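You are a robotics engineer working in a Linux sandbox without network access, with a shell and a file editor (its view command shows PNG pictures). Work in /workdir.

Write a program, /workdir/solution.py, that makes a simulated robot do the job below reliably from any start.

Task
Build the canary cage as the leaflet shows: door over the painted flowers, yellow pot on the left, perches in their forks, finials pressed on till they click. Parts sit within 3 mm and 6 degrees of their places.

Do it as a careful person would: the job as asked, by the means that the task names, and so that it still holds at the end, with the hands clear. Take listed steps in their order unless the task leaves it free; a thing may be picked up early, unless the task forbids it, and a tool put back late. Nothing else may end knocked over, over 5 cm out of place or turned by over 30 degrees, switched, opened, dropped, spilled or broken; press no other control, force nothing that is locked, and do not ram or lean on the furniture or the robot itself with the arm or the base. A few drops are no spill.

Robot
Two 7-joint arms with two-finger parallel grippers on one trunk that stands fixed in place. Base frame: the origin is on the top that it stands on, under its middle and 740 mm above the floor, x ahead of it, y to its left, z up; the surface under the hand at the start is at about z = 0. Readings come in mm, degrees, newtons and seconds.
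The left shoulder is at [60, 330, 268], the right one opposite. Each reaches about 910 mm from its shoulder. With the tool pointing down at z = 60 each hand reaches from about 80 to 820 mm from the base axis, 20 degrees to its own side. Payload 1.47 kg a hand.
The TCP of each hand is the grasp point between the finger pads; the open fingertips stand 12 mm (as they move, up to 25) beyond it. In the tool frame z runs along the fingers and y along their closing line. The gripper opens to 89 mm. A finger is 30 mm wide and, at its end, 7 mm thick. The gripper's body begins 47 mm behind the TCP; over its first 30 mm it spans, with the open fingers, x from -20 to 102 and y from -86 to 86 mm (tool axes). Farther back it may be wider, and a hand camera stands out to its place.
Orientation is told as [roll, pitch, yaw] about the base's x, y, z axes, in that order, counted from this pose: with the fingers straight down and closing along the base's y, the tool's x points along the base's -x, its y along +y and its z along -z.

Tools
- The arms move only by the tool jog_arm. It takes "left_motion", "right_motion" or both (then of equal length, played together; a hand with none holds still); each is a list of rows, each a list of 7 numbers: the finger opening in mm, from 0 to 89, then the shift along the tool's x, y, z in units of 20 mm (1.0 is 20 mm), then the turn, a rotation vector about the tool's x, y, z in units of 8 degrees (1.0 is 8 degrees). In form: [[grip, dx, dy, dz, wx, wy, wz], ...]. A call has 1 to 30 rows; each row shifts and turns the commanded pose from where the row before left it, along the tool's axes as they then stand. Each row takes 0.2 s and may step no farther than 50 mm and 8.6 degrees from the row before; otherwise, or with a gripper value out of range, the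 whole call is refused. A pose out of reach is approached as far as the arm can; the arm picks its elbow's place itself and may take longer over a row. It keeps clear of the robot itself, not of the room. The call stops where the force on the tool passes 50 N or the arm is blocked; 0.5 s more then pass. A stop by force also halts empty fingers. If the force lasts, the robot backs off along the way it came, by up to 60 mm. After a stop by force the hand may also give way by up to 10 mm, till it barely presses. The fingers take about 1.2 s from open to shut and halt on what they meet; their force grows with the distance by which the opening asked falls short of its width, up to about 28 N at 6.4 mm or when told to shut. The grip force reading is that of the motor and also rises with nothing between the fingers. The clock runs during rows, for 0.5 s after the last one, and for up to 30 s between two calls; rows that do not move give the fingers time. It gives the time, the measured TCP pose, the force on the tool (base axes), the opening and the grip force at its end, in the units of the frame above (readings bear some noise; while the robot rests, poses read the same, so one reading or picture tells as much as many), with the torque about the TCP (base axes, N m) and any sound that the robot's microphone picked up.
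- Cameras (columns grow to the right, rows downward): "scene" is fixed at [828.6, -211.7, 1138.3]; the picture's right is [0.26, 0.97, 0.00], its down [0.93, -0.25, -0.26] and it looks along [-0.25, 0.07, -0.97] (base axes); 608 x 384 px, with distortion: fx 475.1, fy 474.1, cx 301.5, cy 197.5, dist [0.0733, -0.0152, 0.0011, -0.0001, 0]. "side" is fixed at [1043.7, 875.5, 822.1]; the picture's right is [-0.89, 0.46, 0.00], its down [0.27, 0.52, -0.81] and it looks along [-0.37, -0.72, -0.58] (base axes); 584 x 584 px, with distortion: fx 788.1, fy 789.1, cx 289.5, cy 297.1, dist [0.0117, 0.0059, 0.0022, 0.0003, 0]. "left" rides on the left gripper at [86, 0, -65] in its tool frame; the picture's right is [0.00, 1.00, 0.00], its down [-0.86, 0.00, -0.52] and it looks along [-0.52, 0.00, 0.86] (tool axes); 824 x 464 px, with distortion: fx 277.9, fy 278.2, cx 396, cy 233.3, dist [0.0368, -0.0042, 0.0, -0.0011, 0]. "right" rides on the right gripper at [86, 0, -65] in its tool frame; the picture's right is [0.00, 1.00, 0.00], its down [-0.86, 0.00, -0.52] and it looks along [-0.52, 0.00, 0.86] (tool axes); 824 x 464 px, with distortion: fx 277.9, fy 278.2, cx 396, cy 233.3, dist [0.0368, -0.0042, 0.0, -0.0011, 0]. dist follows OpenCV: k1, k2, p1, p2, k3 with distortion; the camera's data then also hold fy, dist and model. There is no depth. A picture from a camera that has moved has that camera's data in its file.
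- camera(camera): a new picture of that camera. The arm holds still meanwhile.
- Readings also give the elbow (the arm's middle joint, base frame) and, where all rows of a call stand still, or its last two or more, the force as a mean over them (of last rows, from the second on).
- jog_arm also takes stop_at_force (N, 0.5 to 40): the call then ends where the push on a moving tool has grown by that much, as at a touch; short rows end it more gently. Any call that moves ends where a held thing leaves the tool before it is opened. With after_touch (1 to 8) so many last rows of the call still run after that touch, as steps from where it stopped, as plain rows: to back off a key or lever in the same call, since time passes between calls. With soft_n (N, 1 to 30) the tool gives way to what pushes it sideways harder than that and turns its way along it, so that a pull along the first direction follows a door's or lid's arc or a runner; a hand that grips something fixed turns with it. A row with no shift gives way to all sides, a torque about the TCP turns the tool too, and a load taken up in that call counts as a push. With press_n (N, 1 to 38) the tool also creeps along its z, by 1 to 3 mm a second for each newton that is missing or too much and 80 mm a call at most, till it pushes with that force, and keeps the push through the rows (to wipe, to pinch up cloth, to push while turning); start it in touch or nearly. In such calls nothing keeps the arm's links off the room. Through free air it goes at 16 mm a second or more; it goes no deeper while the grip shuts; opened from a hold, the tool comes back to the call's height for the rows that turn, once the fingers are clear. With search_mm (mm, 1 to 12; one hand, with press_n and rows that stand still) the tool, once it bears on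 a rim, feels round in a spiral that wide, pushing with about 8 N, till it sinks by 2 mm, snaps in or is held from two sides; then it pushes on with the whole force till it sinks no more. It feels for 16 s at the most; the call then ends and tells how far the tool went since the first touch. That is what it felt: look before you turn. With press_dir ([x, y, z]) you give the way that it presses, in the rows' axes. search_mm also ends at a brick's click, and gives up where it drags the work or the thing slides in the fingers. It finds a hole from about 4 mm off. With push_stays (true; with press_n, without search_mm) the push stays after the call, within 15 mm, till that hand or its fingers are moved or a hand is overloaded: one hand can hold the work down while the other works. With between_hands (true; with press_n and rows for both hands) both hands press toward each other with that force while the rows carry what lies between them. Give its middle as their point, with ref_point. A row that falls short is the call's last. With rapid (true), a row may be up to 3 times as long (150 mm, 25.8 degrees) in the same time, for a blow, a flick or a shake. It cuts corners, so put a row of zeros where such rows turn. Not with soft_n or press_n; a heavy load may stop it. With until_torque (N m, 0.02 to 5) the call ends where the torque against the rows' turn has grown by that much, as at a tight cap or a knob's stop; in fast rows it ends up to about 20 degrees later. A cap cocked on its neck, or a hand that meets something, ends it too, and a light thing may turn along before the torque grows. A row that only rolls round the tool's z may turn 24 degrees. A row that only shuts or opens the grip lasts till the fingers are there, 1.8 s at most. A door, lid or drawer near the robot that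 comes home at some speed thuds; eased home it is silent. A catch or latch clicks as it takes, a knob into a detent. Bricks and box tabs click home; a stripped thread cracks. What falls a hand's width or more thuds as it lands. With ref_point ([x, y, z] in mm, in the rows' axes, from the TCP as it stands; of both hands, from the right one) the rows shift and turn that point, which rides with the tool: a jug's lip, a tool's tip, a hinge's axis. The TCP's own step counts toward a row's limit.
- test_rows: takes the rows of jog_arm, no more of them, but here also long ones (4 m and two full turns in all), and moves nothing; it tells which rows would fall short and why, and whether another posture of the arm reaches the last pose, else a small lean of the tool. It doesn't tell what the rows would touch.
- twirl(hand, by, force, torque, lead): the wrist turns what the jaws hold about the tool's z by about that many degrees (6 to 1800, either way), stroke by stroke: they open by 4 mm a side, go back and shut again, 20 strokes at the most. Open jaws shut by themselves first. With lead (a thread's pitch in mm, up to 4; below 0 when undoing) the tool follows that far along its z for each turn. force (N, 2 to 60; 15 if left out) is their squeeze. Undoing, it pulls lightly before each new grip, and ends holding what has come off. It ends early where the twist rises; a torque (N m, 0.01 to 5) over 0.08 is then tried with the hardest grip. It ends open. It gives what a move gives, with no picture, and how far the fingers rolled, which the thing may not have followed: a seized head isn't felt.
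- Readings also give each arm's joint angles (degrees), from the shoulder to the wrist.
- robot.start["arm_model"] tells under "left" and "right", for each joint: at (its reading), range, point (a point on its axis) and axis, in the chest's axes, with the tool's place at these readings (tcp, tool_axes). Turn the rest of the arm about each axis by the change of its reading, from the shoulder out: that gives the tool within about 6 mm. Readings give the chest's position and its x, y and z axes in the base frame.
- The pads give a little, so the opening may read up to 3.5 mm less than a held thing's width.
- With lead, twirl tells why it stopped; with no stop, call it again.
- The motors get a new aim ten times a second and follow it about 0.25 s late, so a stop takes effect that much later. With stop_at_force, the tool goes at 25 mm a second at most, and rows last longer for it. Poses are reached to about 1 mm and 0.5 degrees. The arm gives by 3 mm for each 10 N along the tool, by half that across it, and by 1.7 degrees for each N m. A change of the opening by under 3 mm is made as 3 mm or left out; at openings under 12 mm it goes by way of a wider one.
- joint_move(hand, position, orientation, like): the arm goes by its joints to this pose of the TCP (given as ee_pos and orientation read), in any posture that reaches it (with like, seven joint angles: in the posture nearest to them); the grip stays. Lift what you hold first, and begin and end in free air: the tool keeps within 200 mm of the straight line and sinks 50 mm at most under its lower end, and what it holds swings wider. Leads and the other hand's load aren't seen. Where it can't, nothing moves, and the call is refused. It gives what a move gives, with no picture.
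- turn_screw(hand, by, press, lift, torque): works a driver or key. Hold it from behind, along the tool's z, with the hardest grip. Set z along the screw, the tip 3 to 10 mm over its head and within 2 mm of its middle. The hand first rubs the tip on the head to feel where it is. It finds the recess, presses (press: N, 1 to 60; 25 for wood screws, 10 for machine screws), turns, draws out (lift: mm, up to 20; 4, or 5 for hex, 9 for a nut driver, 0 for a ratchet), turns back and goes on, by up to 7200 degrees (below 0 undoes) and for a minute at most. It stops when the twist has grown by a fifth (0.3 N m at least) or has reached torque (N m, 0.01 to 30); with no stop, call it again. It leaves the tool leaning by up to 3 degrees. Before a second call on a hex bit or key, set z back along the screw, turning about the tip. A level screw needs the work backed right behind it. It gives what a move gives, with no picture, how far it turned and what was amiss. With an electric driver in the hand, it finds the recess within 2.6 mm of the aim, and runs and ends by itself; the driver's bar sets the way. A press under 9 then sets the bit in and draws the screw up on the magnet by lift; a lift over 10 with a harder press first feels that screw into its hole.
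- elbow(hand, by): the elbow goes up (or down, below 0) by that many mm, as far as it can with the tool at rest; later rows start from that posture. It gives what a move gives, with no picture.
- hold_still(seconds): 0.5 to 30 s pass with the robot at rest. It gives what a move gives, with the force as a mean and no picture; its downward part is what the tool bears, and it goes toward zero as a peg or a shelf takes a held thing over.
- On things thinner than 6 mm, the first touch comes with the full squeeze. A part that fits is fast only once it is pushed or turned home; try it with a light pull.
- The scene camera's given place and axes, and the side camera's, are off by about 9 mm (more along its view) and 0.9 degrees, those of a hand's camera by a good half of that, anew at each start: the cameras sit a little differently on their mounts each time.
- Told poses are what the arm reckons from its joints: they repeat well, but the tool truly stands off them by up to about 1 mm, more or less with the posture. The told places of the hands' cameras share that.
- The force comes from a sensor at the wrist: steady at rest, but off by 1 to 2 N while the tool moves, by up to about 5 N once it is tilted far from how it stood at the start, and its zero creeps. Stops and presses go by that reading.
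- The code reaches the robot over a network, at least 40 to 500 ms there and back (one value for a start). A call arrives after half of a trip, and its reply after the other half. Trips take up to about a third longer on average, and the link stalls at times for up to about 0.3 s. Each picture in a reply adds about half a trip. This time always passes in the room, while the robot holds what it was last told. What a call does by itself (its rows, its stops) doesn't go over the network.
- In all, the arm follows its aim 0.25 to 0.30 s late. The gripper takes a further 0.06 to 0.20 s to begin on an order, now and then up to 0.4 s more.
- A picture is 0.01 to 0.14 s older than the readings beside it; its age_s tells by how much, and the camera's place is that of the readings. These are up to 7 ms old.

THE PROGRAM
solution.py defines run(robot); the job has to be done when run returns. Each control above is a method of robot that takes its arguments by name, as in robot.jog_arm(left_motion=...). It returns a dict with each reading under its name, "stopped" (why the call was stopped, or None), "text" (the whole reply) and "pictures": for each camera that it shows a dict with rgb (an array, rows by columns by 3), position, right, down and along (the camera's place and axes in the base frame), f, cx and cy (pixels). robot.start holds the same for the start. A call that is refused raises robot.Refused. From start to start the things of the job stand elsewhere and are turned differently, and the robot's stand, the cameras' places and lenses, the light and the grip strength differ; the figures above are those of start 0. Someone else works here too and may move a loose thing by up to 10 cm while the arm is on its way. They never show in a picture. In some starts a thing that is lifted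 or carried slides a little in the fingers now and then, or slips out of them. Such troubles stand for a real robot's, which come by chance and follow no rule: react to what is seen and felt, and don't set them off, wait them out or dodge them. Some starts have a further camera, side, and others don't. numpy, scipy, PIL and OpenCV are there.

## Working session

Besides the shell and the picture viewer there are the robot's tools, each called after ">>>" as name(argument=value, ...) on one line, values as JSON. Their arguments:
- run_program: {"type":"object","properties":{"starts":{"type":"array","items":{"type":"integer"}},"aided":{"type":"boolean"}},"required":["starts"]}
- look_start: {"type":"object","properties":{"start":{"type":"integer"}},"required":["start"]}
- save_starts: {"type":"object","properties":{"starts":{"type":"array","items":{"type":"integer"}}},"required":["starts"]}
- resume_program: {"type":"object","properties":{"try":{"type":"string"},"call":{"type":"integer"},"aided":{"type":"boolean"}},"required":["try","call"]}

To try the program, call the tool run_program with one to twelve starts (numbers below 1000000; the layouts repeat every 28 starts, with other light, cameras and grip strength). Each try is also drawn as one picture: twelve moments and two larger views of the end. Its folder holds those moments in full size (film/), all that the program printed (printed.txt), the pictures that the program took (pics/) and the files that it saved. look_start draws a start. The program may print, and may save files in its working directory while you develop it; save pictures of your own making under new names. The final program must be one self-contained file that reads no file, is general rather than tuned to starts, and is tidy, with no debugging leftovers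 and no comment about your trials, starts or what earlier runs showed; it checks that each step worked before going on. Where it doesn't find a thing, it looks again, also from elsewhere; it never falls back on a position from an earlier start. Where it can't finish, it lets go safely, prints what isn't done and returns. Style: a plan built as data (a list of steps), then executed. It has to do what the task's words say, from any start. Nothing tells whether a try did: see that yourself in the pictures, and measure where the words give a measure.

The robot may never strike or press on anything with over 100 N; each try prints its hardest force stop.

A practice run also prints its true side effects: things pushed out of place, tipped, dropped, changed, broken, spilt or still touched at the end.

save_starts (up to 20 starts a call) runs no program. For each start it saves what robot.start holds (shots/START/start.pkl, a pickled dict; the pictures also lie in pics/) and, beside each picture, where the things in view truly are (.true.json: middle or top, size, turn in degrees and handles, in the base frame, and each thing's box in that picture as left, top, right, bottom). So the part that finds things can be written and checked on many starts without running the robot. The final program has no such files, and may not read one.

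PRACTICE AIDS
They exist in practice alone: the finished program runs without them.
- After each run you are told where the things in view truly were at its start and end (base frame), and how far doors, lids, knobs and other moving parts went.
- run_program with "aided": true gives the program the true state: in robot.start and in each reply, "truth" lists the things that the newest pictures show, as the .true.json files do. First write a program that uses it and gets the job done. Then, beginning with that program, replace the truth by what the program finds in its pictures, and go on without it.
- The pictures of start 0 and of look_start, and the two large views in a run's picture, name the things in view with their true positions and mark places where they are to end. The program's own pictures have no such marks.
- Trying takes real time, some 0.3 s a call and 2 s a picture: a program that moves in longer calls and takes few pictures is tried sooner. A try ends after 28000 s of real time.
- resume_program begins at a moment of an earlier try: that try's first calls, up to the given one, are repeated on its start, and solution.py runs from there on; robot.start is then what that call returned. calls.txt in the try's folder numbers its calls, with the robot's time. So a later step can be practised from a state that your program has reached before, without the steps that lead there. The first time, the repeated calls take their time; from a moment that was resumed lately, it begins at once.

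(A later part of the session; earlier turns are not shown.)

```bash
cd /workdir && wc -l src/*.py && cat build.sh
```

```text
  560 src/a_models.py
  371 src/b_vision.py
  254 src/c_arm.py
  177 src/d_plan.py
  233 src/e_look.py
  397 src/f_work.py
 1992 total
#!/bin/bash
# usage: build.sh final | build.sh dev [last step] | build.sh resume RUNDIR STEP [last step]
cd /workdir
cat src/*.py > solution.py
if [ "$1" = dev ]; then cat dev/z_log.py >> solution.py; echo "_RESUME=None;_LAST=${2:-None};_OVERLAYS=${OV:-1}" >> solution.py; fi
if [ "$1" = resume ]; then cat dev/z_log.py >> solution.py; python -c "
import pickle,sys
b=open('runs/$2/st/$3.pkl','rb').read();print('_RESUME=',b,';_LAST=${4:-None};_OVERLAYS=1');print('resume at call',pickle.loads(b)['n'],file=sys.stderr)" >> solution.py; fi
python -c "exec(open('/workdir/solution.py').read().replace(\"open('log.txt', 'w')\",'None').replace(\"open('fits.pkl', 'wb')\",'None'))"
```

```bash
cd /workdir && cat src/a_models.py
```

```text
"""Builds the canary cage with two arms.

The parts are found by matching their known shapes and colours to camera pictures.  The job is
a list of steps (see make_plan); each step is planned against what was seen, measured again just
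before the fingers close and just before the part goes in, and checked afterwards.
Lengths are in mm, angles in degrees, and a pose is a 4 x 4 matrix in the robot's base frame.
"""
import itertools
import re
from contextlib import suppress
from dataclasses import dataclass, field
from functools import cached_property, reduce

import cv2
import numpy as np
from scipy.optimize import least_squares
from scipy.spatial.transform import Rotation


class Trouble(Exception):
    """Something did not go as meant; the text says what."""


class NoWay(Trouble):
    """An arm can't get to a pose; it has not moved."""


class Lost(Trouble):
    """A thing is nowhere to be seen."""


class Slipped(Trouble):
    """The part has left the fingers."""


# ------------------------------------------------------------------------------------ geometry

X, Y, Z = 0, 1, 2
inv = np.linalg.inv


def shift(x=0.0, y=0.0, z=0.0):
    """Translation; arrays of numbers give an array of poses."""
    offset = np.stack(np.broadcast_arrays(x, y, z), -1)
    pose = np.broadcast_to(np.eye(4), offset.shape[:-1] + (4, 4)).copy()
    pose[..., :3, 3] = offset
    return pose


def turn(axis, degrees):
    """Rotation about a coordinate axis; an array of angles gives an array of poses."""
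    angle = np.radians(degrees)
    pose = np.broadcast_to(np.eye(4), np.shape(angle) + (4, 4)).copy()
    i, j = (axis + 1) % 3, (axis + 2) % 3
    pose[..., i, i] = pose[..., j, j] = np.cos(angle)
    pose[..., j, i] = np.sin(angle)
    pose[..., i, j] = -np.sin(angle)
    return pose


def flat(x, y, z=0.0, yaw=0.0):
    return shift(x, y, z) @ turn(Z, yaw)


def levelled(pose):
    """The pose on the table that is nearest to this one."""
    return flat(*pose[:2, 3], 0, np.degrees(np.arctan2(pose[Y, X], pose[X, X])))


def nudge(six):
    """The pose of a translation and a rotation vector."""
    pose = shift(*six[:3])
    pose[:3, :3] = Rotation.from_rotvec(six[3:6], degrees=True).as_matrix()
    return pose


def as_six(pose):
    return np.r_[pose[:3, 3], Rotation.from_matrix(pose[:3, :3]).as_rotvec(degrees=True)]


def apply(pose, points):
    return points @ np.swapaxes(pose[..., :3, :3], -1, -2) + pose[..., None, :3, 3]


def norm(vectors):
    return np.linalg.norm(vectors, axis=-1)


def unit(vectors):
    return vectors / np.maximum(norm(vectors), 1e-9)[..., None]


def angle_between(a, b):
    return np.degrees(np.arccos(np.clip(np.sum(unit(a) * unit(b), -1), -1, 1)))


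def grid(*values):
    return np.array(list(itertools.product(*values)), float)


@dataclass
class Solid:
    """A box, or a cylinder along its z."""
    pose: np.ndarray
    half: np.ndarray
    round: bool = False

    def moved(self, pose):
        return Solid(pose @ self.pose, self.half, self.round)


def box(length, width, low, high, x=0.0, y=0.0):
    return Solid(shift(x, y, (low + high) / 2), np.array([length, width, high - low]) / 2)


def cylinder(radius, low, high, x=0.0, y=0.0):
    return Solid(shift(x, y, (low + high) / 2), np.array([radius, radius, (high - low) / 2]), True)


def slices(profile, step):
    """Cylinders that make up a surface turned about z."""
    radii, heights = np.array(profile).T
    cuts = np.linspace(heights[0], heights[-1], 2 + int(np.ptp(heights) / step))
    return [cylinder(np.interp((a + b) / 2, heights, radii), a - 0.4, b + 0.4)
            for a, b in zip(cuts, cuts[1:])]


def distance_to(solids, points):
    """Signed distance from each point to the nearest solid."""
    points = np.asarray(points, np.float32)
    nearest = np.full(points.shape[:-1], 1e4, np.float32)
    for solid in solids:
        pose = solid.pose.astype(np.float32)
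        x, y, z = np.moveaxis(np.abs((points - pose[:3, 3]) @ pose[:3, :3]), -1, 0)
        a, b, c = solid.half.astype(np.float32)
        x, y = (np.hypot(x, y) - a, x - 1e4) if solid.round else (x - a, y - b)
        z = z - c
        outside = np.sqrt(np.maximum(x, 0) ** 2 + np.maximum(y, 0) ** 2 + np.maximum(z, 0) ** 2)
        nearest = np.minimum(nearest, outside + np.minimum(np.maximum(np.maximum(x, y), z), 0))
    return nearest


def hidden_by(solids, points, eye, grow=-0.55):
    """Which of the points a solid hides from the eye."""
    hidden = np.zeros(len(points), bool)
    for solid in solids:
        start = (points - solid.pose[:3, 3]) @ solid.pose[:3, :3]
        way = (eye - points) @ solid.pose[:3, :3] + 1e-9
        half = solid.half + grow
        a, b = (-half - start) / way, (half - start) / way
        enter, leave = np.minimum(a, b).max(1), np.maximum(a, b).min(1)
        if solid.round:
            size = np.sum(way[:, :2] ** 2, 1)
            middle = -np.sum(start[:, :2] * way[:, :2], 1) / size
            spread = middle ** 2 - (np.sum(start[:, :2] ** 2, 1) - half[0] ** 2) / size
            spread = np.sqrt(np.maximum(spread, 0))
            enter, leave = np.maximum(enter, middle - spread), np.minimum(leave, middle + spread)
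        hidden |= np.maximum(enter, 0) < np.minimum(leave, 1)
    return hidden


# ------------------------------------------------------------------------------------- gripper

DOWN = np.diag([-1.0, 1.0, -1.0, 1.0])      # the tool at roll, pitch and yaw 0
EYE = shift(86, 0, -65) @ turn(Y, -31.15) @ turn(Z, 90)      # a hand's camera in the tool frame


def fingertip(opening):
    """How far the fingertips stand beyond the TCP."""
    return np.sqrt(55 ** 2 - (opening / 2 - 9) ** 2) - 30.04


def gripper_spheres(opening):
    """Rows of x, y, z and radius that cover the hand; the radii include a safety margin."""
    tip, y = fingertip(opening), opening / 2
    knuckle = 42 + 0.42 * opening, -46 - 0.2 * opening
    side = [(x, y + 3.5, tip - 3.5, 4.4) for x in (-12.5, -4, 4, 12.5)]
    side += [(x, y + 7, tip - z, 8.5) for x in (-9.5, 0, 9.5) for z in (15, 26, 37)]
    side += [(x, y + 9, tip - 52, 12) for x in (-7, 7)]
    side += [(0, (y + 9 + knuckle[0]) / 2, (tip - 50 + knuckle[1]) / 2, 14), (0, *knuckle, 17)]
    side += [(x, 40, -60, 18) for x in (-9, 25)] + [(8, 24, z, 35) for z in (-77, -110, -145)]
    middle = [(85, 0, -77, 29), (55, 0, -105, 18), (-42, 0, -97, 29), (-42, 0, -124, 29),
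              (0, 0, -180, 52), (0, 0, -225, 55), (0, 0, -270, 55)]
    return np.vstack([side, np.array(side) * (1, -1, 1, 1), middle])


def finger_solids(opening):
    """What the hand's own camera sees of the fingers."""
    tip, solids = fingertip(opening), []
    for sign in (-1, 1):
        solids += [box(34, 9, tip - 45, tip + 1, y=sign * (opening / 2 + 3.5)),
                   box(34, 16, tip - 60, tip - 8, y=sign * (opening / 2 + 7)),
                   box(34, 46, tip - 90, tip - 48, y=sign * (opening / 2 + 23))]
    return solids


@dataclass
class Grasp:
    tool: np.ndarray        # the tool's pose in the part's frame
    width: float            # of the part between the pads
    opening: float          # of the fingers on their way in and out
    cost: float = 0.0
    steady: bool = True     # good enough to fit the part into the cage with


def pinch(at, width, gap, cost=0.0, steady=True):
    """The grasp that has its fingertips at the pose `at`."""
    return Grasp(at @ shift(z=-fingertip(width)), width, width + 2 * gap, cost, steady)


def from_above(x, y, z, yaw, tilt=0.0):
    """Fingers down, the camera toward `yaw`; a tilt above 0 swings the camera upward."""
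    return flat(x, y, z, yaw + 180) @ DOWN @ turn(Y, tilt)


# --------------------------------------------------------------------------------- part models

SOCKETS = ((-105, -70), (105, -70), (105, 70), (-105, 70))
MAT_TOP, TRAY_FLOOR, BASE_TOP, POST_TOP, ROOF_TOP = 14.0, 27.5, 34.0, 175.0, 182.0
HALF_TURN = turn(Z, np.array([0, 180]))
ANY_TURN = turn(Z, np.arange(0, 360, 15))


def line(a, b, spacing=8.0):
    """Points along an edge, each followed by the edge's direction."""
    a, b = np.array(a, float), np.array(b, float)
    count = max(3, int(norm(b - a) / spacing))
    along = (np.arange(count)[:, None] + 1) / (count + 1)
    return np.c_[a + (b - a) * along, np.tile(unit(b - a), (count, 1))]


def loop(corners, spacing=8.0):
    return np.vstack([line(a, b, spacing) for a, b in zip(corners, np.roll(corners, -1, 0))])


def corners(length, width, z, x=0.0, y=0.0):
    return np.array([(x + a * length / 2, y + b * width / 2, z)
                     for a, b in ((-1, -1), (1, -1), (1, 1), (-1, 1))])


def rectangle(length, width, z, x=0.0, y=0.0, spacing=8.0):
    return loop(corners(length, width, z, x, y), spacing)


def uprights(length, width, low, high, x=0.0, y=0.0, spacing=8.0):
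    return np.vstack([line(p, p + (0, 0, high - low), spacing)
                      for p in corners(length, width, low, x, y)])


def circle(radius, z, x=0.0, y=0.0, count=24):
    a = np.arange(count) * 2 * np.pi / count
    return np.c_[x + radius * np.cos(a), y + radius * np.sin(a), z + 0 * a,
                 -np.sin(a), np.cos(a), 0 * a]


def marks(colour, weight, *groups):
    """Points that show a colour, or (with a weight below 0) that lie just beside it."""
    return colour, weight, np.vstack([points[:, :3] for points in groups])


@dataclass
class Model:
    """Shape and looks of one kind of thing.  Its origin is the middle of its underside."""
    colours: tuple
    solids: list
    edges: list                                         # sharp edges, as from line()
    marks: list = field(default_factory=list)           # for finding it from afar
    profile: tuple = ()                                 # (r, z) points of a surface turned about z
    opaque: list = None                                 # where that differs from the solids
    rests: list = field(default_factory=lambda: [np.eye(4)])    # ways to lie on a level top
    leanings: list = field(default_factory=list)        # ways to lean on the edge of a mat
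    grounds: tuple = (0.0, MAT_TOP)                     # heights of the tops it may lie on
    symmetry: np.ndarray = field(default_factory=lambda: np.eye(4)[None])
    grasps: list = field(default_factory=list)
    round: bool = False
    tint: float = 0.8                                   # how much its colour counts at its edges
    faint: float = 0.0                                  # share of its edges that shade may hide
    lift: float = 30.0                                  # rise that frees it from where it is kept
    play: tuple = (2, 0.5, 2, 0.7, 2, 0.7)              # how it may shift and turn in the fingers

    @cached_property
    def spheres(self):
        """Rows of x, y, z and radius that stand for the thing while it is carried."""
        rows = []
        for solid in self.solids:
            radius = solid.half.min()
            reach = solid.half - radius
            centres = grid(*[np.linspace(-r, r, 1 + int(np.ceil(r / 11))) for r in reach])
            grown = radius * (1.1 if solid.round else 1.3)
            rows.append(np.c_[apply(solid.pose, centres), np.full(len(centres), grown)])
        return np.vstack(rows)

    @cached_property
    def skin(self):
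        """Points all over its surface."""
        rings = []
        for solid in self.solids:
            x, y, z = solid.half
            for level in np.linspace(-z, z, 2 + int(z / 6)):
                ring = circle(x, level, count=12) if solid.round else rectangle(2 * x, 2 * y, level)
                rings.append(apply(solid.pose, ring[:, :3]))
        return np.vstack(rings)

    @cached_property
    def middle(self):
        return (self.spheres[:, :3].min(0) + self.spheres[:, :3].max(0)) / 2

    @cached_property
    def size(self):
        return 2 * (norm(self.spheres[:, :3] - self.middle) + self.spheres[:, 3]).max()


def base_model():
    return Model(
        ('green',), [box(250, 180, 0, 34)],
        [rectangle(250, 180, 34), rectangle(172, 102, 34), rectangle(250, 180, 0, spacing=20)]
        + [rectangle(21, 21, 34, x, y, spacing=4) for x, y in SOCKETS],
        [marks('green', 1, rectangle(230, 160, 34, spacing=20), rectangle(190, 120, 34, spacing=20)),
         marks('green', -0.7, rectangle(280, 210, 25, spacing=25)),
         marks('red', -0.7, grid((-60, 0, 60), (-35, 0, 35), [34]))],
        grounds=(0.0,), symmetry=HALF_TURN, lift=0.0,
        grasps=[pinch(from_above(x, y, 27, yaw + side), 39, 8)
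                for x, y, yaw in ((0, 70.5, 0), (0, -70.5, 0), (105.5, 0, 90), (-105.5, 0, 90))
                for side in (0, 180)])


def tray_model():
    walls = [box(170, 1.5, 0, 18, y=s * 49.25) for s in (-1, 1)]
    walls += [box(1.5, 100, 0, 18, x=s * 84.25) for s in (-1, 1)]
    floor = np.vstack([grid(np.linspace(-72, 72, 9), (-36, -28, 28, 36), [6]),
                       grid((-55, -20, 0, 20, 55), (-8, 8), [6])])
    beside = rectangle(196, 126, 10, spacing=16)
    return Model(
        ('sand', 'grey'),
        walls + [box(170, 100, 0, 3.5)] + [cylinder(21.5, 3.5, 12.3, x) for x in (-55, 55)],
        [rectangle(170, 100, 18), rectangle(167, 97, 3.5)]
        + [circle(r, 12.3, x) for x in (-55, 55) for r in (19, 21.5)],
        [marks('sand', 1, floor), marks('sand', -0.8, beside),
         marks('mat', 0.2, beside), marks('mat', -0.5, floor)],
        symmetry=HALF_TURN, lift=40.0, play=(2, 0.7, 2, 3, 2, 0.7),
        grasps=[pinch(from_above(x, -48.7, 5.5, yaw), 3, 6.5, abs(x) / 20)
                for yaw in (0, 180) for x in (0, -20, 20)])


def roof_model():
    return Model(
        ('green', 'red'),
        [box(244, 174, 0, 7), box(180, 130, 7, 20), box(150, 108, 20, 35), box(110, 70, 35, 49),
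         cylinder(13, 49, 74), box(28, 5, 74, 101)],
        [rectangle(244, 174, 7), rectangle(180, 130, 7, spacing=10)]
        + [circle(4, 7, x, y, 10) for x, y in SOCKETS],
        [marks('red', 0.5, grid(np.linspace(-75, 75, 6), (-50, -25, 25, 50), [20])),
         marks('green', 0.5, rectangle(220, 156, 7, spacing=22)),
         marks('green', -0.4, rectangle(270, 200, 7, spacing=25))],
        opaque=[box(244, 174, 0, 7), box(150, 106, 7, 20), box(110, 72, 20, 35),
                box(80, 44, 35, 49), cylinder(13, 49, 74)],
        symmetry=HALF_TURN, lift=50.0, play=(2, 0.7, 2, 2, 3, 2),
        grasps=[pinch(from_above(0, 0, 57 + abs(tilt) / 6, yaw, tilt), 26, 9, abs(yaw) / 40)
                for yaw in (0, -25, 25) for tilt in (0, -15, 15)])


def post_model():
    """The grooves are in the +x and +y faces."""
    grooves = [loop([(5.4, -3.7, 165), (10, -3.7, 165), (10, 3.7, 165), (5.4, 3.7, 165)]),
               loop([(-3.7, 5.4, 165), (-3.7, 10, 165), (3.7, 10, 165), (3.7, 5.4, 165)])]
    return Model(
        ('wood',), [box(20, 20, 0, 165), cylinder(3, 165, 184)],
        [rectangle(20, 20, 165, spacing=2.5), rectangle(20, 20, 2, spacing=2.5),
         uprights(20, 20, 2, 165)] + [np.delete(g, slice(3, 6), 0) for g in grooves],
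        [marks('wood', 1, grid([0], [0], np.linspace(8, 158, 16))),
         marks('wood', -0.7, grid((-19, 19), (-19, 19), np.linspace(8, 158, 6)),
               grid([0], [0], (-10, -18)))],
        profile=((3, 166), (3, 180)),
        rests=[np.eye(4)] + [shift(z=10) @ turn(Y, 90) @ turn(Z, a) for a in range(0, 360, 90)],
        tint=0.3, lift=36.0, play=(1.5, 0.4, 1.5, 0.5, 1, 0.7),
        grasps=[pinch(from_above(0, 0, 152, yaw, tilt) @ shift(z=depth), 20, 7,
                      (tilt / 30) ** 2 + (10 - depth) / 10, tilt <= 30)
                for yaw, tilt, depth in grid(range(0, 360, 90), range(-45, 46, 15), (10, -4))
                if depth > 0 or abs(tilt) == 45])


def panel_model(length, forks):
    """The forks stand out of the +y face."""
    end = length / 2
    frame = [box(12, 6, 0, 140, x=s * (end - 6)) for s in (-1, 1)]
    frame += [box(length, 6, z, z + 12) for z in (0, 62, 128)]
    holders = [box(21, 14, 63, 81, x, 10) for x in (-44, 44) if forks]
    edges = []
    for y in (-3, 3):
        edges += [line((12 - end, y, z), (end - 12, y, z)) for z in (0, 128, 140)]
        edges += [line((x, y, 3), (x, y, 137)) for x in (-end, end)]
    edges += [line((x, -3.5, z), (x, 3.5, z), 1.2) for x in (-end, end) for z in (2, 138)]
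    edges += [line((x + side, 4, z), (x + side, 17, z), 2)
              for x, side, z in grid((-44, 44), (-10.5, 10.5), (63, 81)) if forks]
    grasps = []
    for yaw, x, depth, tilt in grid((0, 180), (0, 28, 48, 68), (19, 32), range(-40, 41, 10)):
        at = turn(Z, yaw) @ from_above(x, 0, 134, 0, tilt) @ shift(z=depth - 6)
        grasp = pinch(at, 6, 7, (tilt / 25) ** 2 + (x / 70) ** 2 + (depth - 19) / 60)
        eye = turn(Z, yaw) @ grasp.tool @ EYE
        foot = apply(inv(eye), np.array([[end, 0, 0]]))[0]
        on_pads = x < end - 26 and depth + abs(tilt) / 2.5 < 45
        if on_pads and eye[X, 3] > end + 8 and -0.75 < foot[Y] / foot[Z] < 0.1:
            grasps.append(grasp)
    return Model(
        ('wood',), [box(length, 6, 0, 140)] + holders, edges,
        [marks('wood', 1, grid(np.linspace(6 - end, end - 6, 9), [0], (68, 134)),
               grid((6 - end, end - 6), [0], (40, 100)))],
        opaque=frame + holders, symmetry=np.eye(4)[None] if forks else HALF_TURN,
        tint=0.3, play=(1.5, 0.4, 1, 0.5, 0.5, 0.5), grasps=grasps)


def perch_model():
    """Its z runs along the stick, from the middle."""
    rolls = turn(Z, np.arange(0, 360, 10))
    return Model(
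        ('bark',), [cylinder(6, -65, 65)], [circle(6, z, count=16) for z in (-65, 65)],
        [marks('bark', 1, grid([0], [0], np.linspace(-60, 60, 14))),
         marks('bark', -0.7, grid([0], (-12, 12), np.linspace(-60, 60, 7)),
               grid([0], [0], (-78, -72, 72, 78)))],
        profile=((6, -65), (6, 65)),
        rests=[shift(z=6) @ turn(Y, -90)], round=True, tint=0.5, faint=0.14,
        play=(1.5, 0.4, 1, 0.5, 1, 0.5),
        symmetry=np.vstack([rolls, turn(X, 180) @ rolls]),
        grasps=[pinch(turn(Y, 90) @ from_above(0, 0, 0, 0, tilt) @ shift(z=depth), 12, 4,
                      (tilt / 20) ** 2 + (8 - depth) / 5)
                for tilt in (0, -12, 12, -24, 24) for depth in (7, 4)])


def lathe_grasps(width, length, gap, heights):
    """Grasps on a round part: end to end, or across it with the fingertips at one of the heights."""
    ends = shift(z=length / 2) @ turn(X, 90)
    grasps = [pinch(ends @ from_above(0, 0, -0.28 * width, yaw), length, gap, 2.5, False) for yaw in (0, 180)]
    for tilt, height, aside in grid(range(-60, 61, 15), heights, (-9, -4, 0, 4, 9)):
        cost = (height - heights[0]) / 10 + (aside / 14) ** 2 + abs(tilt) / 80
        if tilt or not aside:
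            at = from_above(0, 0, height, 0, tilt) @ shift(x=aside)
            grasps.append(pinch(at, width, gap, cost, abs(tilt) <= 45))
    for tilt, depth in grid((-120, -105, -90, -75, 75, 90, 105, 120), (0.22 * width, 0.3 * width)):
        at = from_above(0, 0, heights[1], 0, tilt) @ shift(z=depth)
        grasps.append(pinch(at, width, gap, 1.2 - depth / width, False))
    return grasps


def pot_model(colour):
    return Model(
        (colour,), [cylinder(18, 0, 30)], [circle(17, 0), circle(18, 30, count=40), circle(15, 30, count=40)],
        [marks(colour, 1, circle(16, 29, count=12), circle(13, 23, count=8), circle(13, 12, count=8)),
         marks(colour, -0.6, circle(28, 15, count=12), grid([0], [0], (-14, 44)))],
        profile=((17.3, 1), (18, 30)), opaque=slices(((17, 0), (18, 30)), 8),
        rests=[np.eye(4), shift(z=18) @ turn(Y, -90), shift(z=30) @ turn(Y, 180)],
        leanings=[shift(z=10) @ turn(Y, -35)],
        round=True, tint=0.2, symmetry=ANY_TURN, lift=40.0, play=(1.2, 0.5, 1.2, 0.7, 1.2, 0.7),
        grasps=lathe_grasps(36, 30, 7, (12, 16, 20)))


def finial_model():
    profile = (8.7, 0), (8.4, 14), (6, 18.3), (7.3, 21.5), (0.6, 29)
    return Model(
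        ('white',), [cylinder(9, 0, 17), cylinder(6, 17, 28)], [circle(4, 0, count=12)],
        [marks('white', 1, grid((-4, 4), (-4, 4), (3, 8, 13)), grid([0], [0], (19, 23))),
         marks('white', -0.8, circle(15, 8, count=10), circle(12, 24, count=6),
               grid([0], [0], (-8, 36)))],
        profile=profile, opaque=slices(profile, 1.5),
        rests=[np.eye(4), shift(z=9) @ turn(Y, -90)], round=True, symmetry=ANY_TURN, lift=40.0,
        faint=0.14, play=(0.8, 0.4, 0.8, 1, 0.8, 0.7),
        grasps=lathe_grasps(18, 29, 5, (3, 6, 9)))


def fingers_model():
    """The outlines of the wide open fingertips, in the tool frame."""
    edges = [line((13.1, s * 47, 12), (13.1, s * 52, 12), 0.5) for s in (-1, 1)]
    edges += [line((-6, s * 44.95, 11), (11, s * 44.95, 11), 1.5) for s in (-1, 1)]
    return Model(('black',), [], edges)


FINGERS = fingers_model()
POST, PERCH, FINIAL = post_model(), perch_model(), finial_model()
LONG_PANEL, END_PANEL = panel_model(197, True), panel_model(127, False)

# The kit board: a mat with racks that keep the wooden parts.
RACKED = (
    [(f'post {i + 1}', POST, flat(25 - 55 * i, 118, MAT_TOP, 90)) for i in range(4)]
    + [('back panel', LONG_PANEL, flat(-50, -40, MAT_TOP, -90)),
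       ('end panel 1', END_PANEL, flat(-148, -5, MAT_TOP, 90)),
       ('end panel 2', END_PANEL, flat(-100, -5, MAT_TOP, 90)),
       ('door panel', LONG_PANEL, flat(5, -40, MAT_TOP, 90))]
    + [(f'perch {i + 1}', PERCH, flat(55 + 43 * i, -70, 28, 90) @ turn(Y, -90)) for i in range(2)])


def board_model():
    racks = [(201, 36, 34, -57.5, 118), (23, 138, 28, -148, -5), (23, 138, 28, -100, -5),
             (23, 208, 28, -50, -40), (23, 208, 28, 5, -40)]
    cradles = [box(21, 8, MAT_TOP, 28, x, -70 + y) for x in (55, 98) for y in (-45, 45)]
    bare = np.vstack([grid((120, 140, 160), np.linspace(-140, 140, 8), [MAT_TOP]),
                      grid((-160, -120, -80), (-140, -100), [MAT_TOP])])
    return Model(
        ('mat', 'wood'),
        [box(340, 300, 0, MAT_TOP)] + [box(a, b, MAT_TOP, z, x, y) for a, b, z, x, y in racks]
        + cradles,
        [rectangle(340, 300, MAT_TOP)] + [rectangle(*rack, spacing=12) for rack in racks],
        [marks('mat', 0.6, bare), marks('mat', -0.6, rectangle(366, 326, 7, spacing=30)),
         marks('wood', 0.4, *[rectangle(a - 8, b - 8, z, x, y, 40) for a, b, z, x, y in racks])],
        tint=0.5, grounds=(0.0,))


def mat_model():
    """The mat on which roof, tray and finials are laid out."""
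    top = grid(np.linspace(-160, 160, 12), np.linspace(-130, 130, 10), [12])
    return Model(
        ('mat',), [box(340, 280, 0, MAT_TOP)], [rectangle(340, 280, MAT_TOP)],
        [marks('mat', 2.5, top), marks('table', -0.6, top, rectangle(325, 265, 12, spacing=12)),
         marks('mat', -1, rectangle(366, 306, 7, spacing=20))],
        grounds=(0.0,), symmetry=HALF_TURN)


def leaflet_model():
    slope = shift(z=3.5) @ turn(X, 60)
    columns, rows = np.array([-153, -51, 51, 153]), np.array([45, 132, 218])
    margins = np.vstack([grid(np.r_[columns - 46, 204], range(12, 290, 30), [0]),
                         grid(columns, (6, 96, 185, 292), [0])])
    return Model(
        ('paper',), [box(430, 299, -10, 2, y=148.5).moved(slope), box(424, 195, 0, 4, y=97)],
        [loop(apply(slope, corners(424, 297, 0, y=148.5)), 12)],
        [marks('paper', 0.6, apply(slope, margins)),
         marks('paper', -0.3, apply(slope, grid(columns, rows, [0]))),
         marks('paper', -0.6, apply(slope, rectangle(456, 329, 0, y=148.5, spacing=30)[:, :3])),
         marks('red', 0.4, apply(slope, grid((128, 140, 166, 178), (30, 45, 60), [0])))],
        opaque=[box(444, 317, -3, 12, y=148.5).moved(slope)], grounds=(0.0,))


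class Part:
    """One thing in the room.  It rides on its holder: another part, an arm or nothing."""

    def __init__(self, name, model):
        self.name, self.model = name, model
        self.holder = self.local = None

    @property
    def known(self):
        return self.local is not None

    @property
    def pose(self):
        return self.local if self.holder is None else self.holder.pose @ self.local

    @pose.setter
    def pose(self, pose):
        self.local = pose if self.holder is None else inv(self.holder.pose) @ pose

    def put(self, pose, holder=None):
        self.holder = holder
        self.pose = pose

    @property
    def middle(self):
        return apply(self.pose, self.model.middle[None])[0]

    def solids(self, opaque=False):
        pose = self.pose
        return [s.moved(pose) for s in (opaque and self.model.opaque or self.model.solids)]
```

```bash
cd /workdir && cat src/f_work.py
```

```text
# ------------------------------------------------------------------------------------ building

GRAZE = 3.0             # N, at which a part is taken to have met a rim
TOUCH = 6.0             # N, at which other guarded moves end
PRESSES = 24.0, 38.0, 38.0, 38.0        # N, tried in turn on a finial
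IN_RACK = (1.5, 1.5, 0.5, 1, 0.5, 1)
# Places at which an opening is felt for, round the one at which it was seen.
FEELERS = 1.4 * np.array([(0, 0), (0, 1), (0, -1), (1, 0), (-1, 0), (1, 1), (1, -1), (-1, 1),
                          (-1, -1), (0, 2), (0, -2), (2, 0), (-2, 0)])


class Builder(Room):
    """Takes the parts and fits them into the cage."""

    def measure_cage(self, views):
        """Measures the base again; tells whether it may still be where it was."""
        found = self.measure(self.base, views, (3, 3, 0.7, 0.2, 0.2, 1), [self.base.pose])
        if found.count > 40 and found.support > SEEN:
            self.base.pose = found.pose
        return found.count <= 40 or found.support > SEEN

    def measure_load(self, arm, view):
        """Measures how the part sits in the fingers: as they took it, unless it has clearly slid."""
        part, before, pads = arm.load, arm.pose @ arm.gripped, arm.pose @ shift(z=16)
        pads = pads @ turn(Y, np.degrees(np.arctan2(-pads[Z, X], -pads[Z, Z])))
        best, seen = None, SEEN - part.model.faint
        for slide in ((1, 1, 1, 1, 1, 1), (2, 1, 6, 1, 5, 1), (8, 1, 10, 2, 25, 2)):
            if best is None or slide[X] == 2 or best.support < seen:
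                found = fit([view], part.model, before, self.screens(part),
                            np.multiply(part.model.play, slide), pads)
                needed = best and max(best.support + 0.05 + 3 / (best.count + 1), SEEN + 0.03)
                if best is None or (found.support > needed and found.count > 0.8 * best.count):
                    best, slid = found, best is not None
        if best.support > seen - 0.08 and best.count > 20:
            part.pose = nearest_twin(part.model, best.pose, before)
            arm.gripped = part.local if slid else arm.gripped

    def look_again(self, arm, part, hold):
        """Measures a part that the open hand is near; gives the tool's pose for gripping it."""
        loose = (3, 3, 0.7, 0.5, 0.5, 200 / part.model.size)
        spread, frame = (loose, None) if part.holder is None else (IN_RACK, part.pose)
        found = fit([arm.look()], part.model, part.pose, self.screens(part), spread, frame)
        if found.support < SEEN - part.model.faint:
            raise Trouble(f'the {part.name} is not where it was')
        part.pose = nearest_twin(part.model, found.pose, part.pose)
        return part.pose @ hold

    def take(self, part, leg):
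        """Grips a part and lifts it, looking at it again from above and with the fingers round it."""
        arm, grasp = leg.arm, leg.grasp
        hold = inv(part.pose) @ leg.source @ grasp.tool
        arm.grip(min(grasp.opening, arm.opening))
        self.move(arm, part.pose @ hold @ shift(z=-BACK_OFF))
        arm.grip(grasp.opening)
        tool = self.look_again(arm, part, hold)
        arm.glide(tool @ shift(z=-BACK_OFF))
        try:
            if arm.glide(tool @ shift(z=-9), 5, TOUCH) or arm.glide(tool, 2, TOUCH):
                if norm((tool - arm.pose)[:3, 3]) > 3:
                    raise Trouble(f'the fingers met something on the way to the {part.name}')
                arm.glide(arm.pose @ shift(z=-2))
            off = inv(arm.pose) @ self.look_again(arm, part, hold)
            if norm(off[:3, 3]) > 5:
                raise Trouble(f'the {part.name} has moved')
            arm.grip(grasp.width - 8)
            if abs(arm.width - grasp.width) > min(3, grasp.width / 2):
                raise Trouble(f'the fingers did not get hold of the {part.name}')
        except Trouble:
            arm.grip(grasp.opening)
            arm.glide(tool @ shift(z=-BACK_OFF))
            raise
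        leg.source = arm.pose @ shift(off[X, 3], 0, off[Z, 3]) @ inv(grasp.tool)
        part.put(leg.source, arm)
        arm.load, arm.held, arm.gripped = part, arm.width, part.local
        arm.glide(shift(z=part.model.lift) @ arm.aim, 8)

    def let_go(self, arm, opening):
        """Opens the fingers and draws them back."""
        arm.load.put(arm.load.pose)
        arm.load = None
        arm.grip(opening)
        with suppress(NoWay):
            arm.glide(arm.aim @ shift(z=-BACK_OFF), 12)

    def aim(self, arm, seat):
        """Brings the part over its seat, by pictures that show both; False if the seat has gone."""
        part = arm.load

        def over():
            return shift(z=seat.hover) @ nearest_twin(part.model, seat.pose, part.pose)

        asides = shift(*np.dot(seat.asides, unit(arm.pose[:3, :2].T * (1, 1, 0))).T)
        strains = arm.strain_at(asides @ over() @ inv(part.local)) + np.arange(len(asides)) / 2
        aside = asides[strains.argmin()]
        for _ in range(3):
            if displacement(part.model, aside @ over(), part.pose) > 1:
                arm.carry(aside @ over())
            view = arm.look()
            self.measure_load(arm, view)
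            if seat.final and not self.measure_cage([view]):
                return False
            if displacement(part.model, aside @ over(), part.pose) < 4:
                break
        arm.carry(over())
        return True

    def enter(self, arm, seat, goal):
        """Feels for the opening of a seat; gives the goal that the part went toward, or None."""
        for offset in FEELERS @ levelled(goal)[:3, :2].T:
            home = shift(*offset) @ goal
            arm.carry(shift(z=seat.depth + 4) @ home)
            arm.carry(shift(z=max(seat.depth - 10, seat.short - 2)) @ home, 1.2, GRAZE)
            if height_over(arm.load, goal) < seat.entered:
                return home
        return None

    def thread(self, arm, seat, goal):
        """Starts a panel in its grooves; gives the goal that it then goes toward, or None.

        It goes in aslant, one corner after the other.  Each corner keeps well clear of the bottom
        of its groove; the post that already holds the first one has play enough for that.
        """
        length = 2 * arm.load.model.solids[0].half[X]

        def held(frame, along, first, second):
            """The panel's pose for an offset along it and the y and z of its corners."""
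            (y, z), (yaw, pitch) = np.add(first, second) / 2, np.degrees(np.subtract(first, second) / length)
            slant = shift(along, y, seat.depth + z) @ turn(Z, yaw) @ turn(Y, -pitch)
            return frame @ slant @ inv(frame) @ goal

        def goes_in(above, below):
            arm.carry(above, 8)
            free = arm.read('contact_force')[Z]
            return not arm.carry(below, 1.0, GRAZE) and arm.read('contact_force')[Z] < free + GRAZE / 2

        frame = min(goal @ HALF_TURN, key=lambda frame: arm.strain_at(
            held(frame, 0, (0, 4), (0, 16)) @ inv(arm.load.local)))
        feelers = FEELERS[FEELERS[:, X] >= 0]
        for back, y in feelers:
            start = -1.7 - back
            if goes_in(held(frame, start, (y, 4), (y, 16)), held(frame, start, (y, -6), (y, 6))):
                break
        else:
            return None
        for ahead, side in feelers + (start + 3.4, y):
            if goes_in(held(frame, ahead, (y, -6), (side, 4)), held(frame, ahead, (y, -6), (side, -6))):
                home = held(frame, (start + ahead) / 2, (y, -seat.depth), (side, -seat.depth))
                arm.carry(shift(z=seat.depth - 8) @ home)
                return home
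        return None

    def lower(self, arm, seat):
        """Lowers the part onto its seat; tells whether it went in."""
        part = arm.load
        home = goal = nearest_twin(part.model, seat.pose, part.pose)
        self.link.clicked = False
        if seat.depth:
            home = (self.thread if seat.grooved else self.enter)(arm, seat, goal)
            if home is None:
                return False
        if height_over(part, goal) > seat.short + 9:
            arm.carry(shift(z=seat.short + 6) @ home, 4, 2 * TOUCH)
        if height_over(part, goal) > seat.short + 1:
            arm.carry(shift(z=seat.short - 2) @ home, 1.5, TOUCH)
        if seat.depth and not seat.grooved:
            self.measure_load(arm, arm.look())
        return not seat.depth or height_over(part, goal) < min(seat.short + 5, seat.entered)

    def press(self, seat):
        """Presses a finial home with the shut fingertips, till it clicks."""
        finial = min(self.fitted('finial'), key=lambda part: norm((part.pose - seat.pose)[:3, 3]))
        forces = list(PRESSES)
        for arm, tool in plan_pushes(self.arms, seat.pose, self.obstacles(finial))[:8]:
            arm.grip(0)
            try:
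                self.move(arm, shift(z=20) @ tool)
            except NoWay:
                continue
            arm.glide(shift(z=-5) @ tool, 2, TOUCH)
            # Under load the arm gives outward as well as upward, so it has to push a little inward.
            way = unit(0.3 * unit((arm.shoulder - tool[:3, 3]) * (1, 1, 0)) - (0, 0, 1))
            arm.follow([arm.aim] * 12, press_n=forces.pop(0), press_dir=(way @ tool[:3, :3]).tolist())
            arm.glide(shift(*-45 * way) @ arm.aim, 8)
            if self.link.clicked:
                return
            if not forces:
                break
        raise Trouble('a finial does not click')

    def put(self, part, leg):
        """Carries the part to its seat, fits it there and lets go."""
        arm, seat = leg.arm, leg.seat
        for _ in range(3):
            goal = nearest_twin(part.model, seat.pose, leg.goal)
            self.move(arm, shift(z=seat.hover) @ goal @ inv(part.local))
            if not self.aim(arm, seat):
                self.find_again(self.base)
                continue
            above = arm.aim
            if self.lower(arm, seat):
                part.pose = nearest_twin(part.model, seat.pose, part.pose)
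                return self.let_go(arm, leg.grasp.opening)
            arm.glide(above, 8)
        raise Trouble(f'the {part.name} does not go in')

    def sits_right(self, part, seat, views):
        """Whether the pictures show a part at its place in the cage; if so, it rides on the base."""
        self.measure_cage(views)
        goal = nearest_twin(part.model, seat.pose, part.pose)
        found = fit(views, part.model, goal, self.screens(part), (2, 2, 1.5, 2, 2, 2))
        middles = apply(np.array([goal, found.pose]), part.model.middle[None])[:, 0]
        right = (found.support > SEEN - part.model.faint and norm(middles[0] - middles[1]) < 2.5
                 and norm(as_six(inv(goal) @ nearest_twin(part.model, found.pose, goal))[3:]) < 4)
        part.put(goal if right else part.pose, self.base if right else None)
        return right

    def verify(self, part, seat):
        """Looks at a part's place from two sides."""
        middle = apply(seat.pose, part.model.middle[None])
        reach = max(170, 1.1 * part.model.size) * np.array([1, 1.3, 1.6])
        views = list(self.tour(self.nearest_arm(middle[0]), middle, reach, 2, [part]))
        return bool(views) and self.sits_right(part, seat, views)

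    def recover(self, part, leg):
        """Gets the hand free after a mishap: a part that it still holds goes back where it was."""
        arm = leg.arm
        if arm.load is not None and arm.holding:
            back = Seat(self.board, inv(self.board.pose) @ leg.source,
                        part.model.lift - 16, part.model.lift + 5, final=False)
            try:
                self.put(part, Leg(arm, leg.grasp, part.pose, back, leg.source, 0.0))
            except Slipped:
                pass
        if arm.load is not None:
            self.let_go(arm, leg.grasp.opening)

    def stand_down(self):
        """Sets down whatever a hand holds, and takes the hands away."""
        for arm in self.arms:
            with suppress(Trouble):
                if arm.load is not None:
                    arm.glide(shift(z=-apply(arm.load.pose, arm.load.model.skin)[:, Z].min()) @ arm.aim, 4, GRAZE)
                    self.let_go(arm, arm.width + 14)
            with suppress(Trouble):
                self.park(arm)

    def fitted(self, kind):
        return [part for name, part in self.parts.items()
                if name.startswith(kind) and part.holder is self.base]

    def spare(self, kind):
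        return [part for name, part in self.parts.items()
                if name.startswith(kind) and part.holder is not self.base]

    def effort(self, part, seat, solids=None):
        solids = self.obstacles(part) if solids is None else solids
        leg = part.known and plan_leg(self.arms, part, seat, self.board, solids)
        return leg.cost if leg else np.inf

    def choose(self, kind, seat):
        """Of the parts of a kind that are still to be fitted, the one that is easiest to bring."""
        spare = self.spare(kind)
        if len(spare) == 1:
            return spare[0]
        return min(spare, key=lambda part: (self.effort(part, seat), part.known))

    def way_for_base(self, panels):
        """The short slide of the base, if any, after which the panels are easiest to fit."""
        base, start = self.base, self.base.pose
        tall = self.fence + self.parts['leaflet'].solids()

        def effort(way):
            base.pose = shift(*way) @ start
            efforts = [min(self.effort(part, seat, tall) for part in self.spare(kind)) for kind, seat in panels]
            base.pose = start
            return max(efforts) + norm(way) / 50

        if effort(np.zeros(3)) < 2 * LEG_COST:
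            return np.zeros(3)
        inward = unit((self.nearest_arm(base.middle).shoulder - base.middle) * (1, 1, 0))
        ways = [length * turn(Z, angle)[:3, :3] @ inward for length, angle in grid((25, 42), (0, -30, 30))]
        others, skin = self.obstacles(base), apply(start, base.model.skin)
        return min([np.zeros(3)] + [way for way in ways if distance_to(others, skin + way).min() > 8], key=effort)

    def draw_base_near(self, panels):
        """Slides the base a little toward the robot if the hands can't reach over its far side."""
        base, arm, way = self.base, self.nearest_arm(self.base.middle), self.way_for_base(panels)
        goal, grasps = shift(*way) @ base.pose, base.model.grasps
        for _ in range(3):
            way = (goal - base.pose)[:3, 3] * (1, 1, 0)
            if norm(way) < 8:
                return
            costs = stances(arm, base.model, base.pose, grasps, 0, self.obstacles(base))[:, 0]
            costs -= [3 * unit(way) @ unit(base.pose[:3, :3] @ grasp.tool[:3, 3]) for grasp in grasps]
            grasp = grasps[costs.argmin()]
            with suppress(Trouble):
                self.take(base, Leg(arm, grasp, base.pose, None, goal, 0.0))
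                arm.glide(shift(*way) @ arm.aim, 3, 4 * TOUCH)
            if arm.load is base:
                self.let_go(arm, grasp.opening)
            self.find_again(base)

    def fit_part(self, kind, seat):
        """Brings one part to its seat, setting it down on the way where it needs another grasp."""
        part, guesses, trouble = self.choose(kind, seat), [], None
        for _ in range(10):
            leg = None
            try:
                if part.holder is None or guesses:
                    self.locate(part, guesses)
                    if displacement(part.model, seat.pose, part.pose) < 6 and self.verify(part, seat):
                        return
                guesses = [part.pose, seat.pose]
                leg = plan_leg(self.arms, part, seat, self.board, self.obstacles(part))
                if leg is None:
                    part, guesses = self.choose(kind, seat), []
                    raise Trouble(f'no grasp brings the {kind} to its place')
                self.take(part, leg)
                self.put(part, leg)
                if leg.seat.final and (self.sits_right(part, seat, [leg.arm.look()])
                                       or self.verify(part, seat)):
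                    return
            except Lost:
                raise
            except Trouble as error:
                trouble = error
                if leg is not None:
                    self.recover(part, leg)
                if leg is not None and part.holder is self.board:
                    self.find_again(self.board)
        raise trouble or Trouble(f'the {kind} does not sit right')


def height_over(part, goal):
    """How far the part is above its goal, where that is most."""
    points = part.model.spheres[:, :3]
    return (apply(nearest_twin(part.model, part.pose, goal), points) - apply(goal, points))[:, Z].max()


def displacement(model, pose, other):
    """How far the farthest point of a part is moved from one pose to the other."""
    points = model.spheres[:, :3]
    return norm(apply(pose, points) - apply(nearest_twin(model, other, pose), points)).max()


# ------------------------------------------------------------------------------------- the job

def make_plan(builder):
    """The job as a list of steps: what each brings about, its action and the action's arguments."""
    def seat(*details):
        return Seat(builder.base, *details)

    def fit_step(kind, place):
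        return f'{kind} fitted', builder.fit_part, (kind, place)

    def finial_steps(socket):
        place = seat(shift(*socket, ROOF_TOP + 1.5), 10.5, 25, 5)
        return [('finial put on', builder.fit_part, ('finial', place)),
                ('finial pressed home', builder.press, (place,))]

    panels = [(kind, seat(flat(x, y, BASE_TOP, yaw), 141, 168, 0, ((-30, 0), (0, 25), (0, -25)), True))
              for kind, x, y, yaw in (('back panel', 0, 70, 180), ('end panel', -105, 0, 90),
                                      ('end panel', 105, 0, 90), ('door panel', 0, -70, 0))]
    return [
        ('arms out of the view', builder.raise_arms, ()),
        ('base and kit found', builder.find_big_things, ()),
        ('cameras calibrated', builder.calibrate_cameras, ()),
        ('front of the base found', builder.find_front, ()),
        ('kit board surveyed', builder.survey, (builder.board, ['yellow pot', 'blue pot'])),
        ('mat surveyed', builder.survey, (builder.mat, ['roof', 'tray', *FINIALS])),
        ('base within reach', builder.draw_base_near, (panels,)),
        fit_step('tray', seat(shift(z=24), 10, 25, 5.5)),
        fit_step('yellow pot', seat(shift(-55, 0, TRAY_FLOOR), 9, 24)),
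        fit_step('blue pot', seat(shift(55, 0, TRAY_FLOOR), 9, 24)),
        *[fit_step('post', seat(flat(*SOCKETS[i], 10, 90 * i), 24, 38)) for i in range(4)],
        *[fit_step(*panel) for panel in panels],
        *[fit_step('perch', seat(flat(x, 0, 109, 90) @ turn(Y, -90), 8, 88)) for x in (-44, 44)],
        fit_step('roof', seat(shift(z=POST_TOP), 19, 34, 0, ((0, 70), (0, -70)))),
        ('finials found', builder.survey, (builder.mat, FINIALS)),
        *[step for socket in SOCKETS for step in finial_steps(socket)],
        ('hands clear', builder.park, builder.arms),
    ]


def run(robot):
    builder = Builder(robot)
    plan = make_plan(builder)
    for index, (_, action, arguments) in enumerate(plan):
        try:
            action(*arguments)
        except Trouble as trouble:
            builder.stand_down()
            print(f'Stopped: {trouble}.  Not done:', ', '.join(step[0] for step in plan[index:]))
            return
    print('The cage is built.')
```

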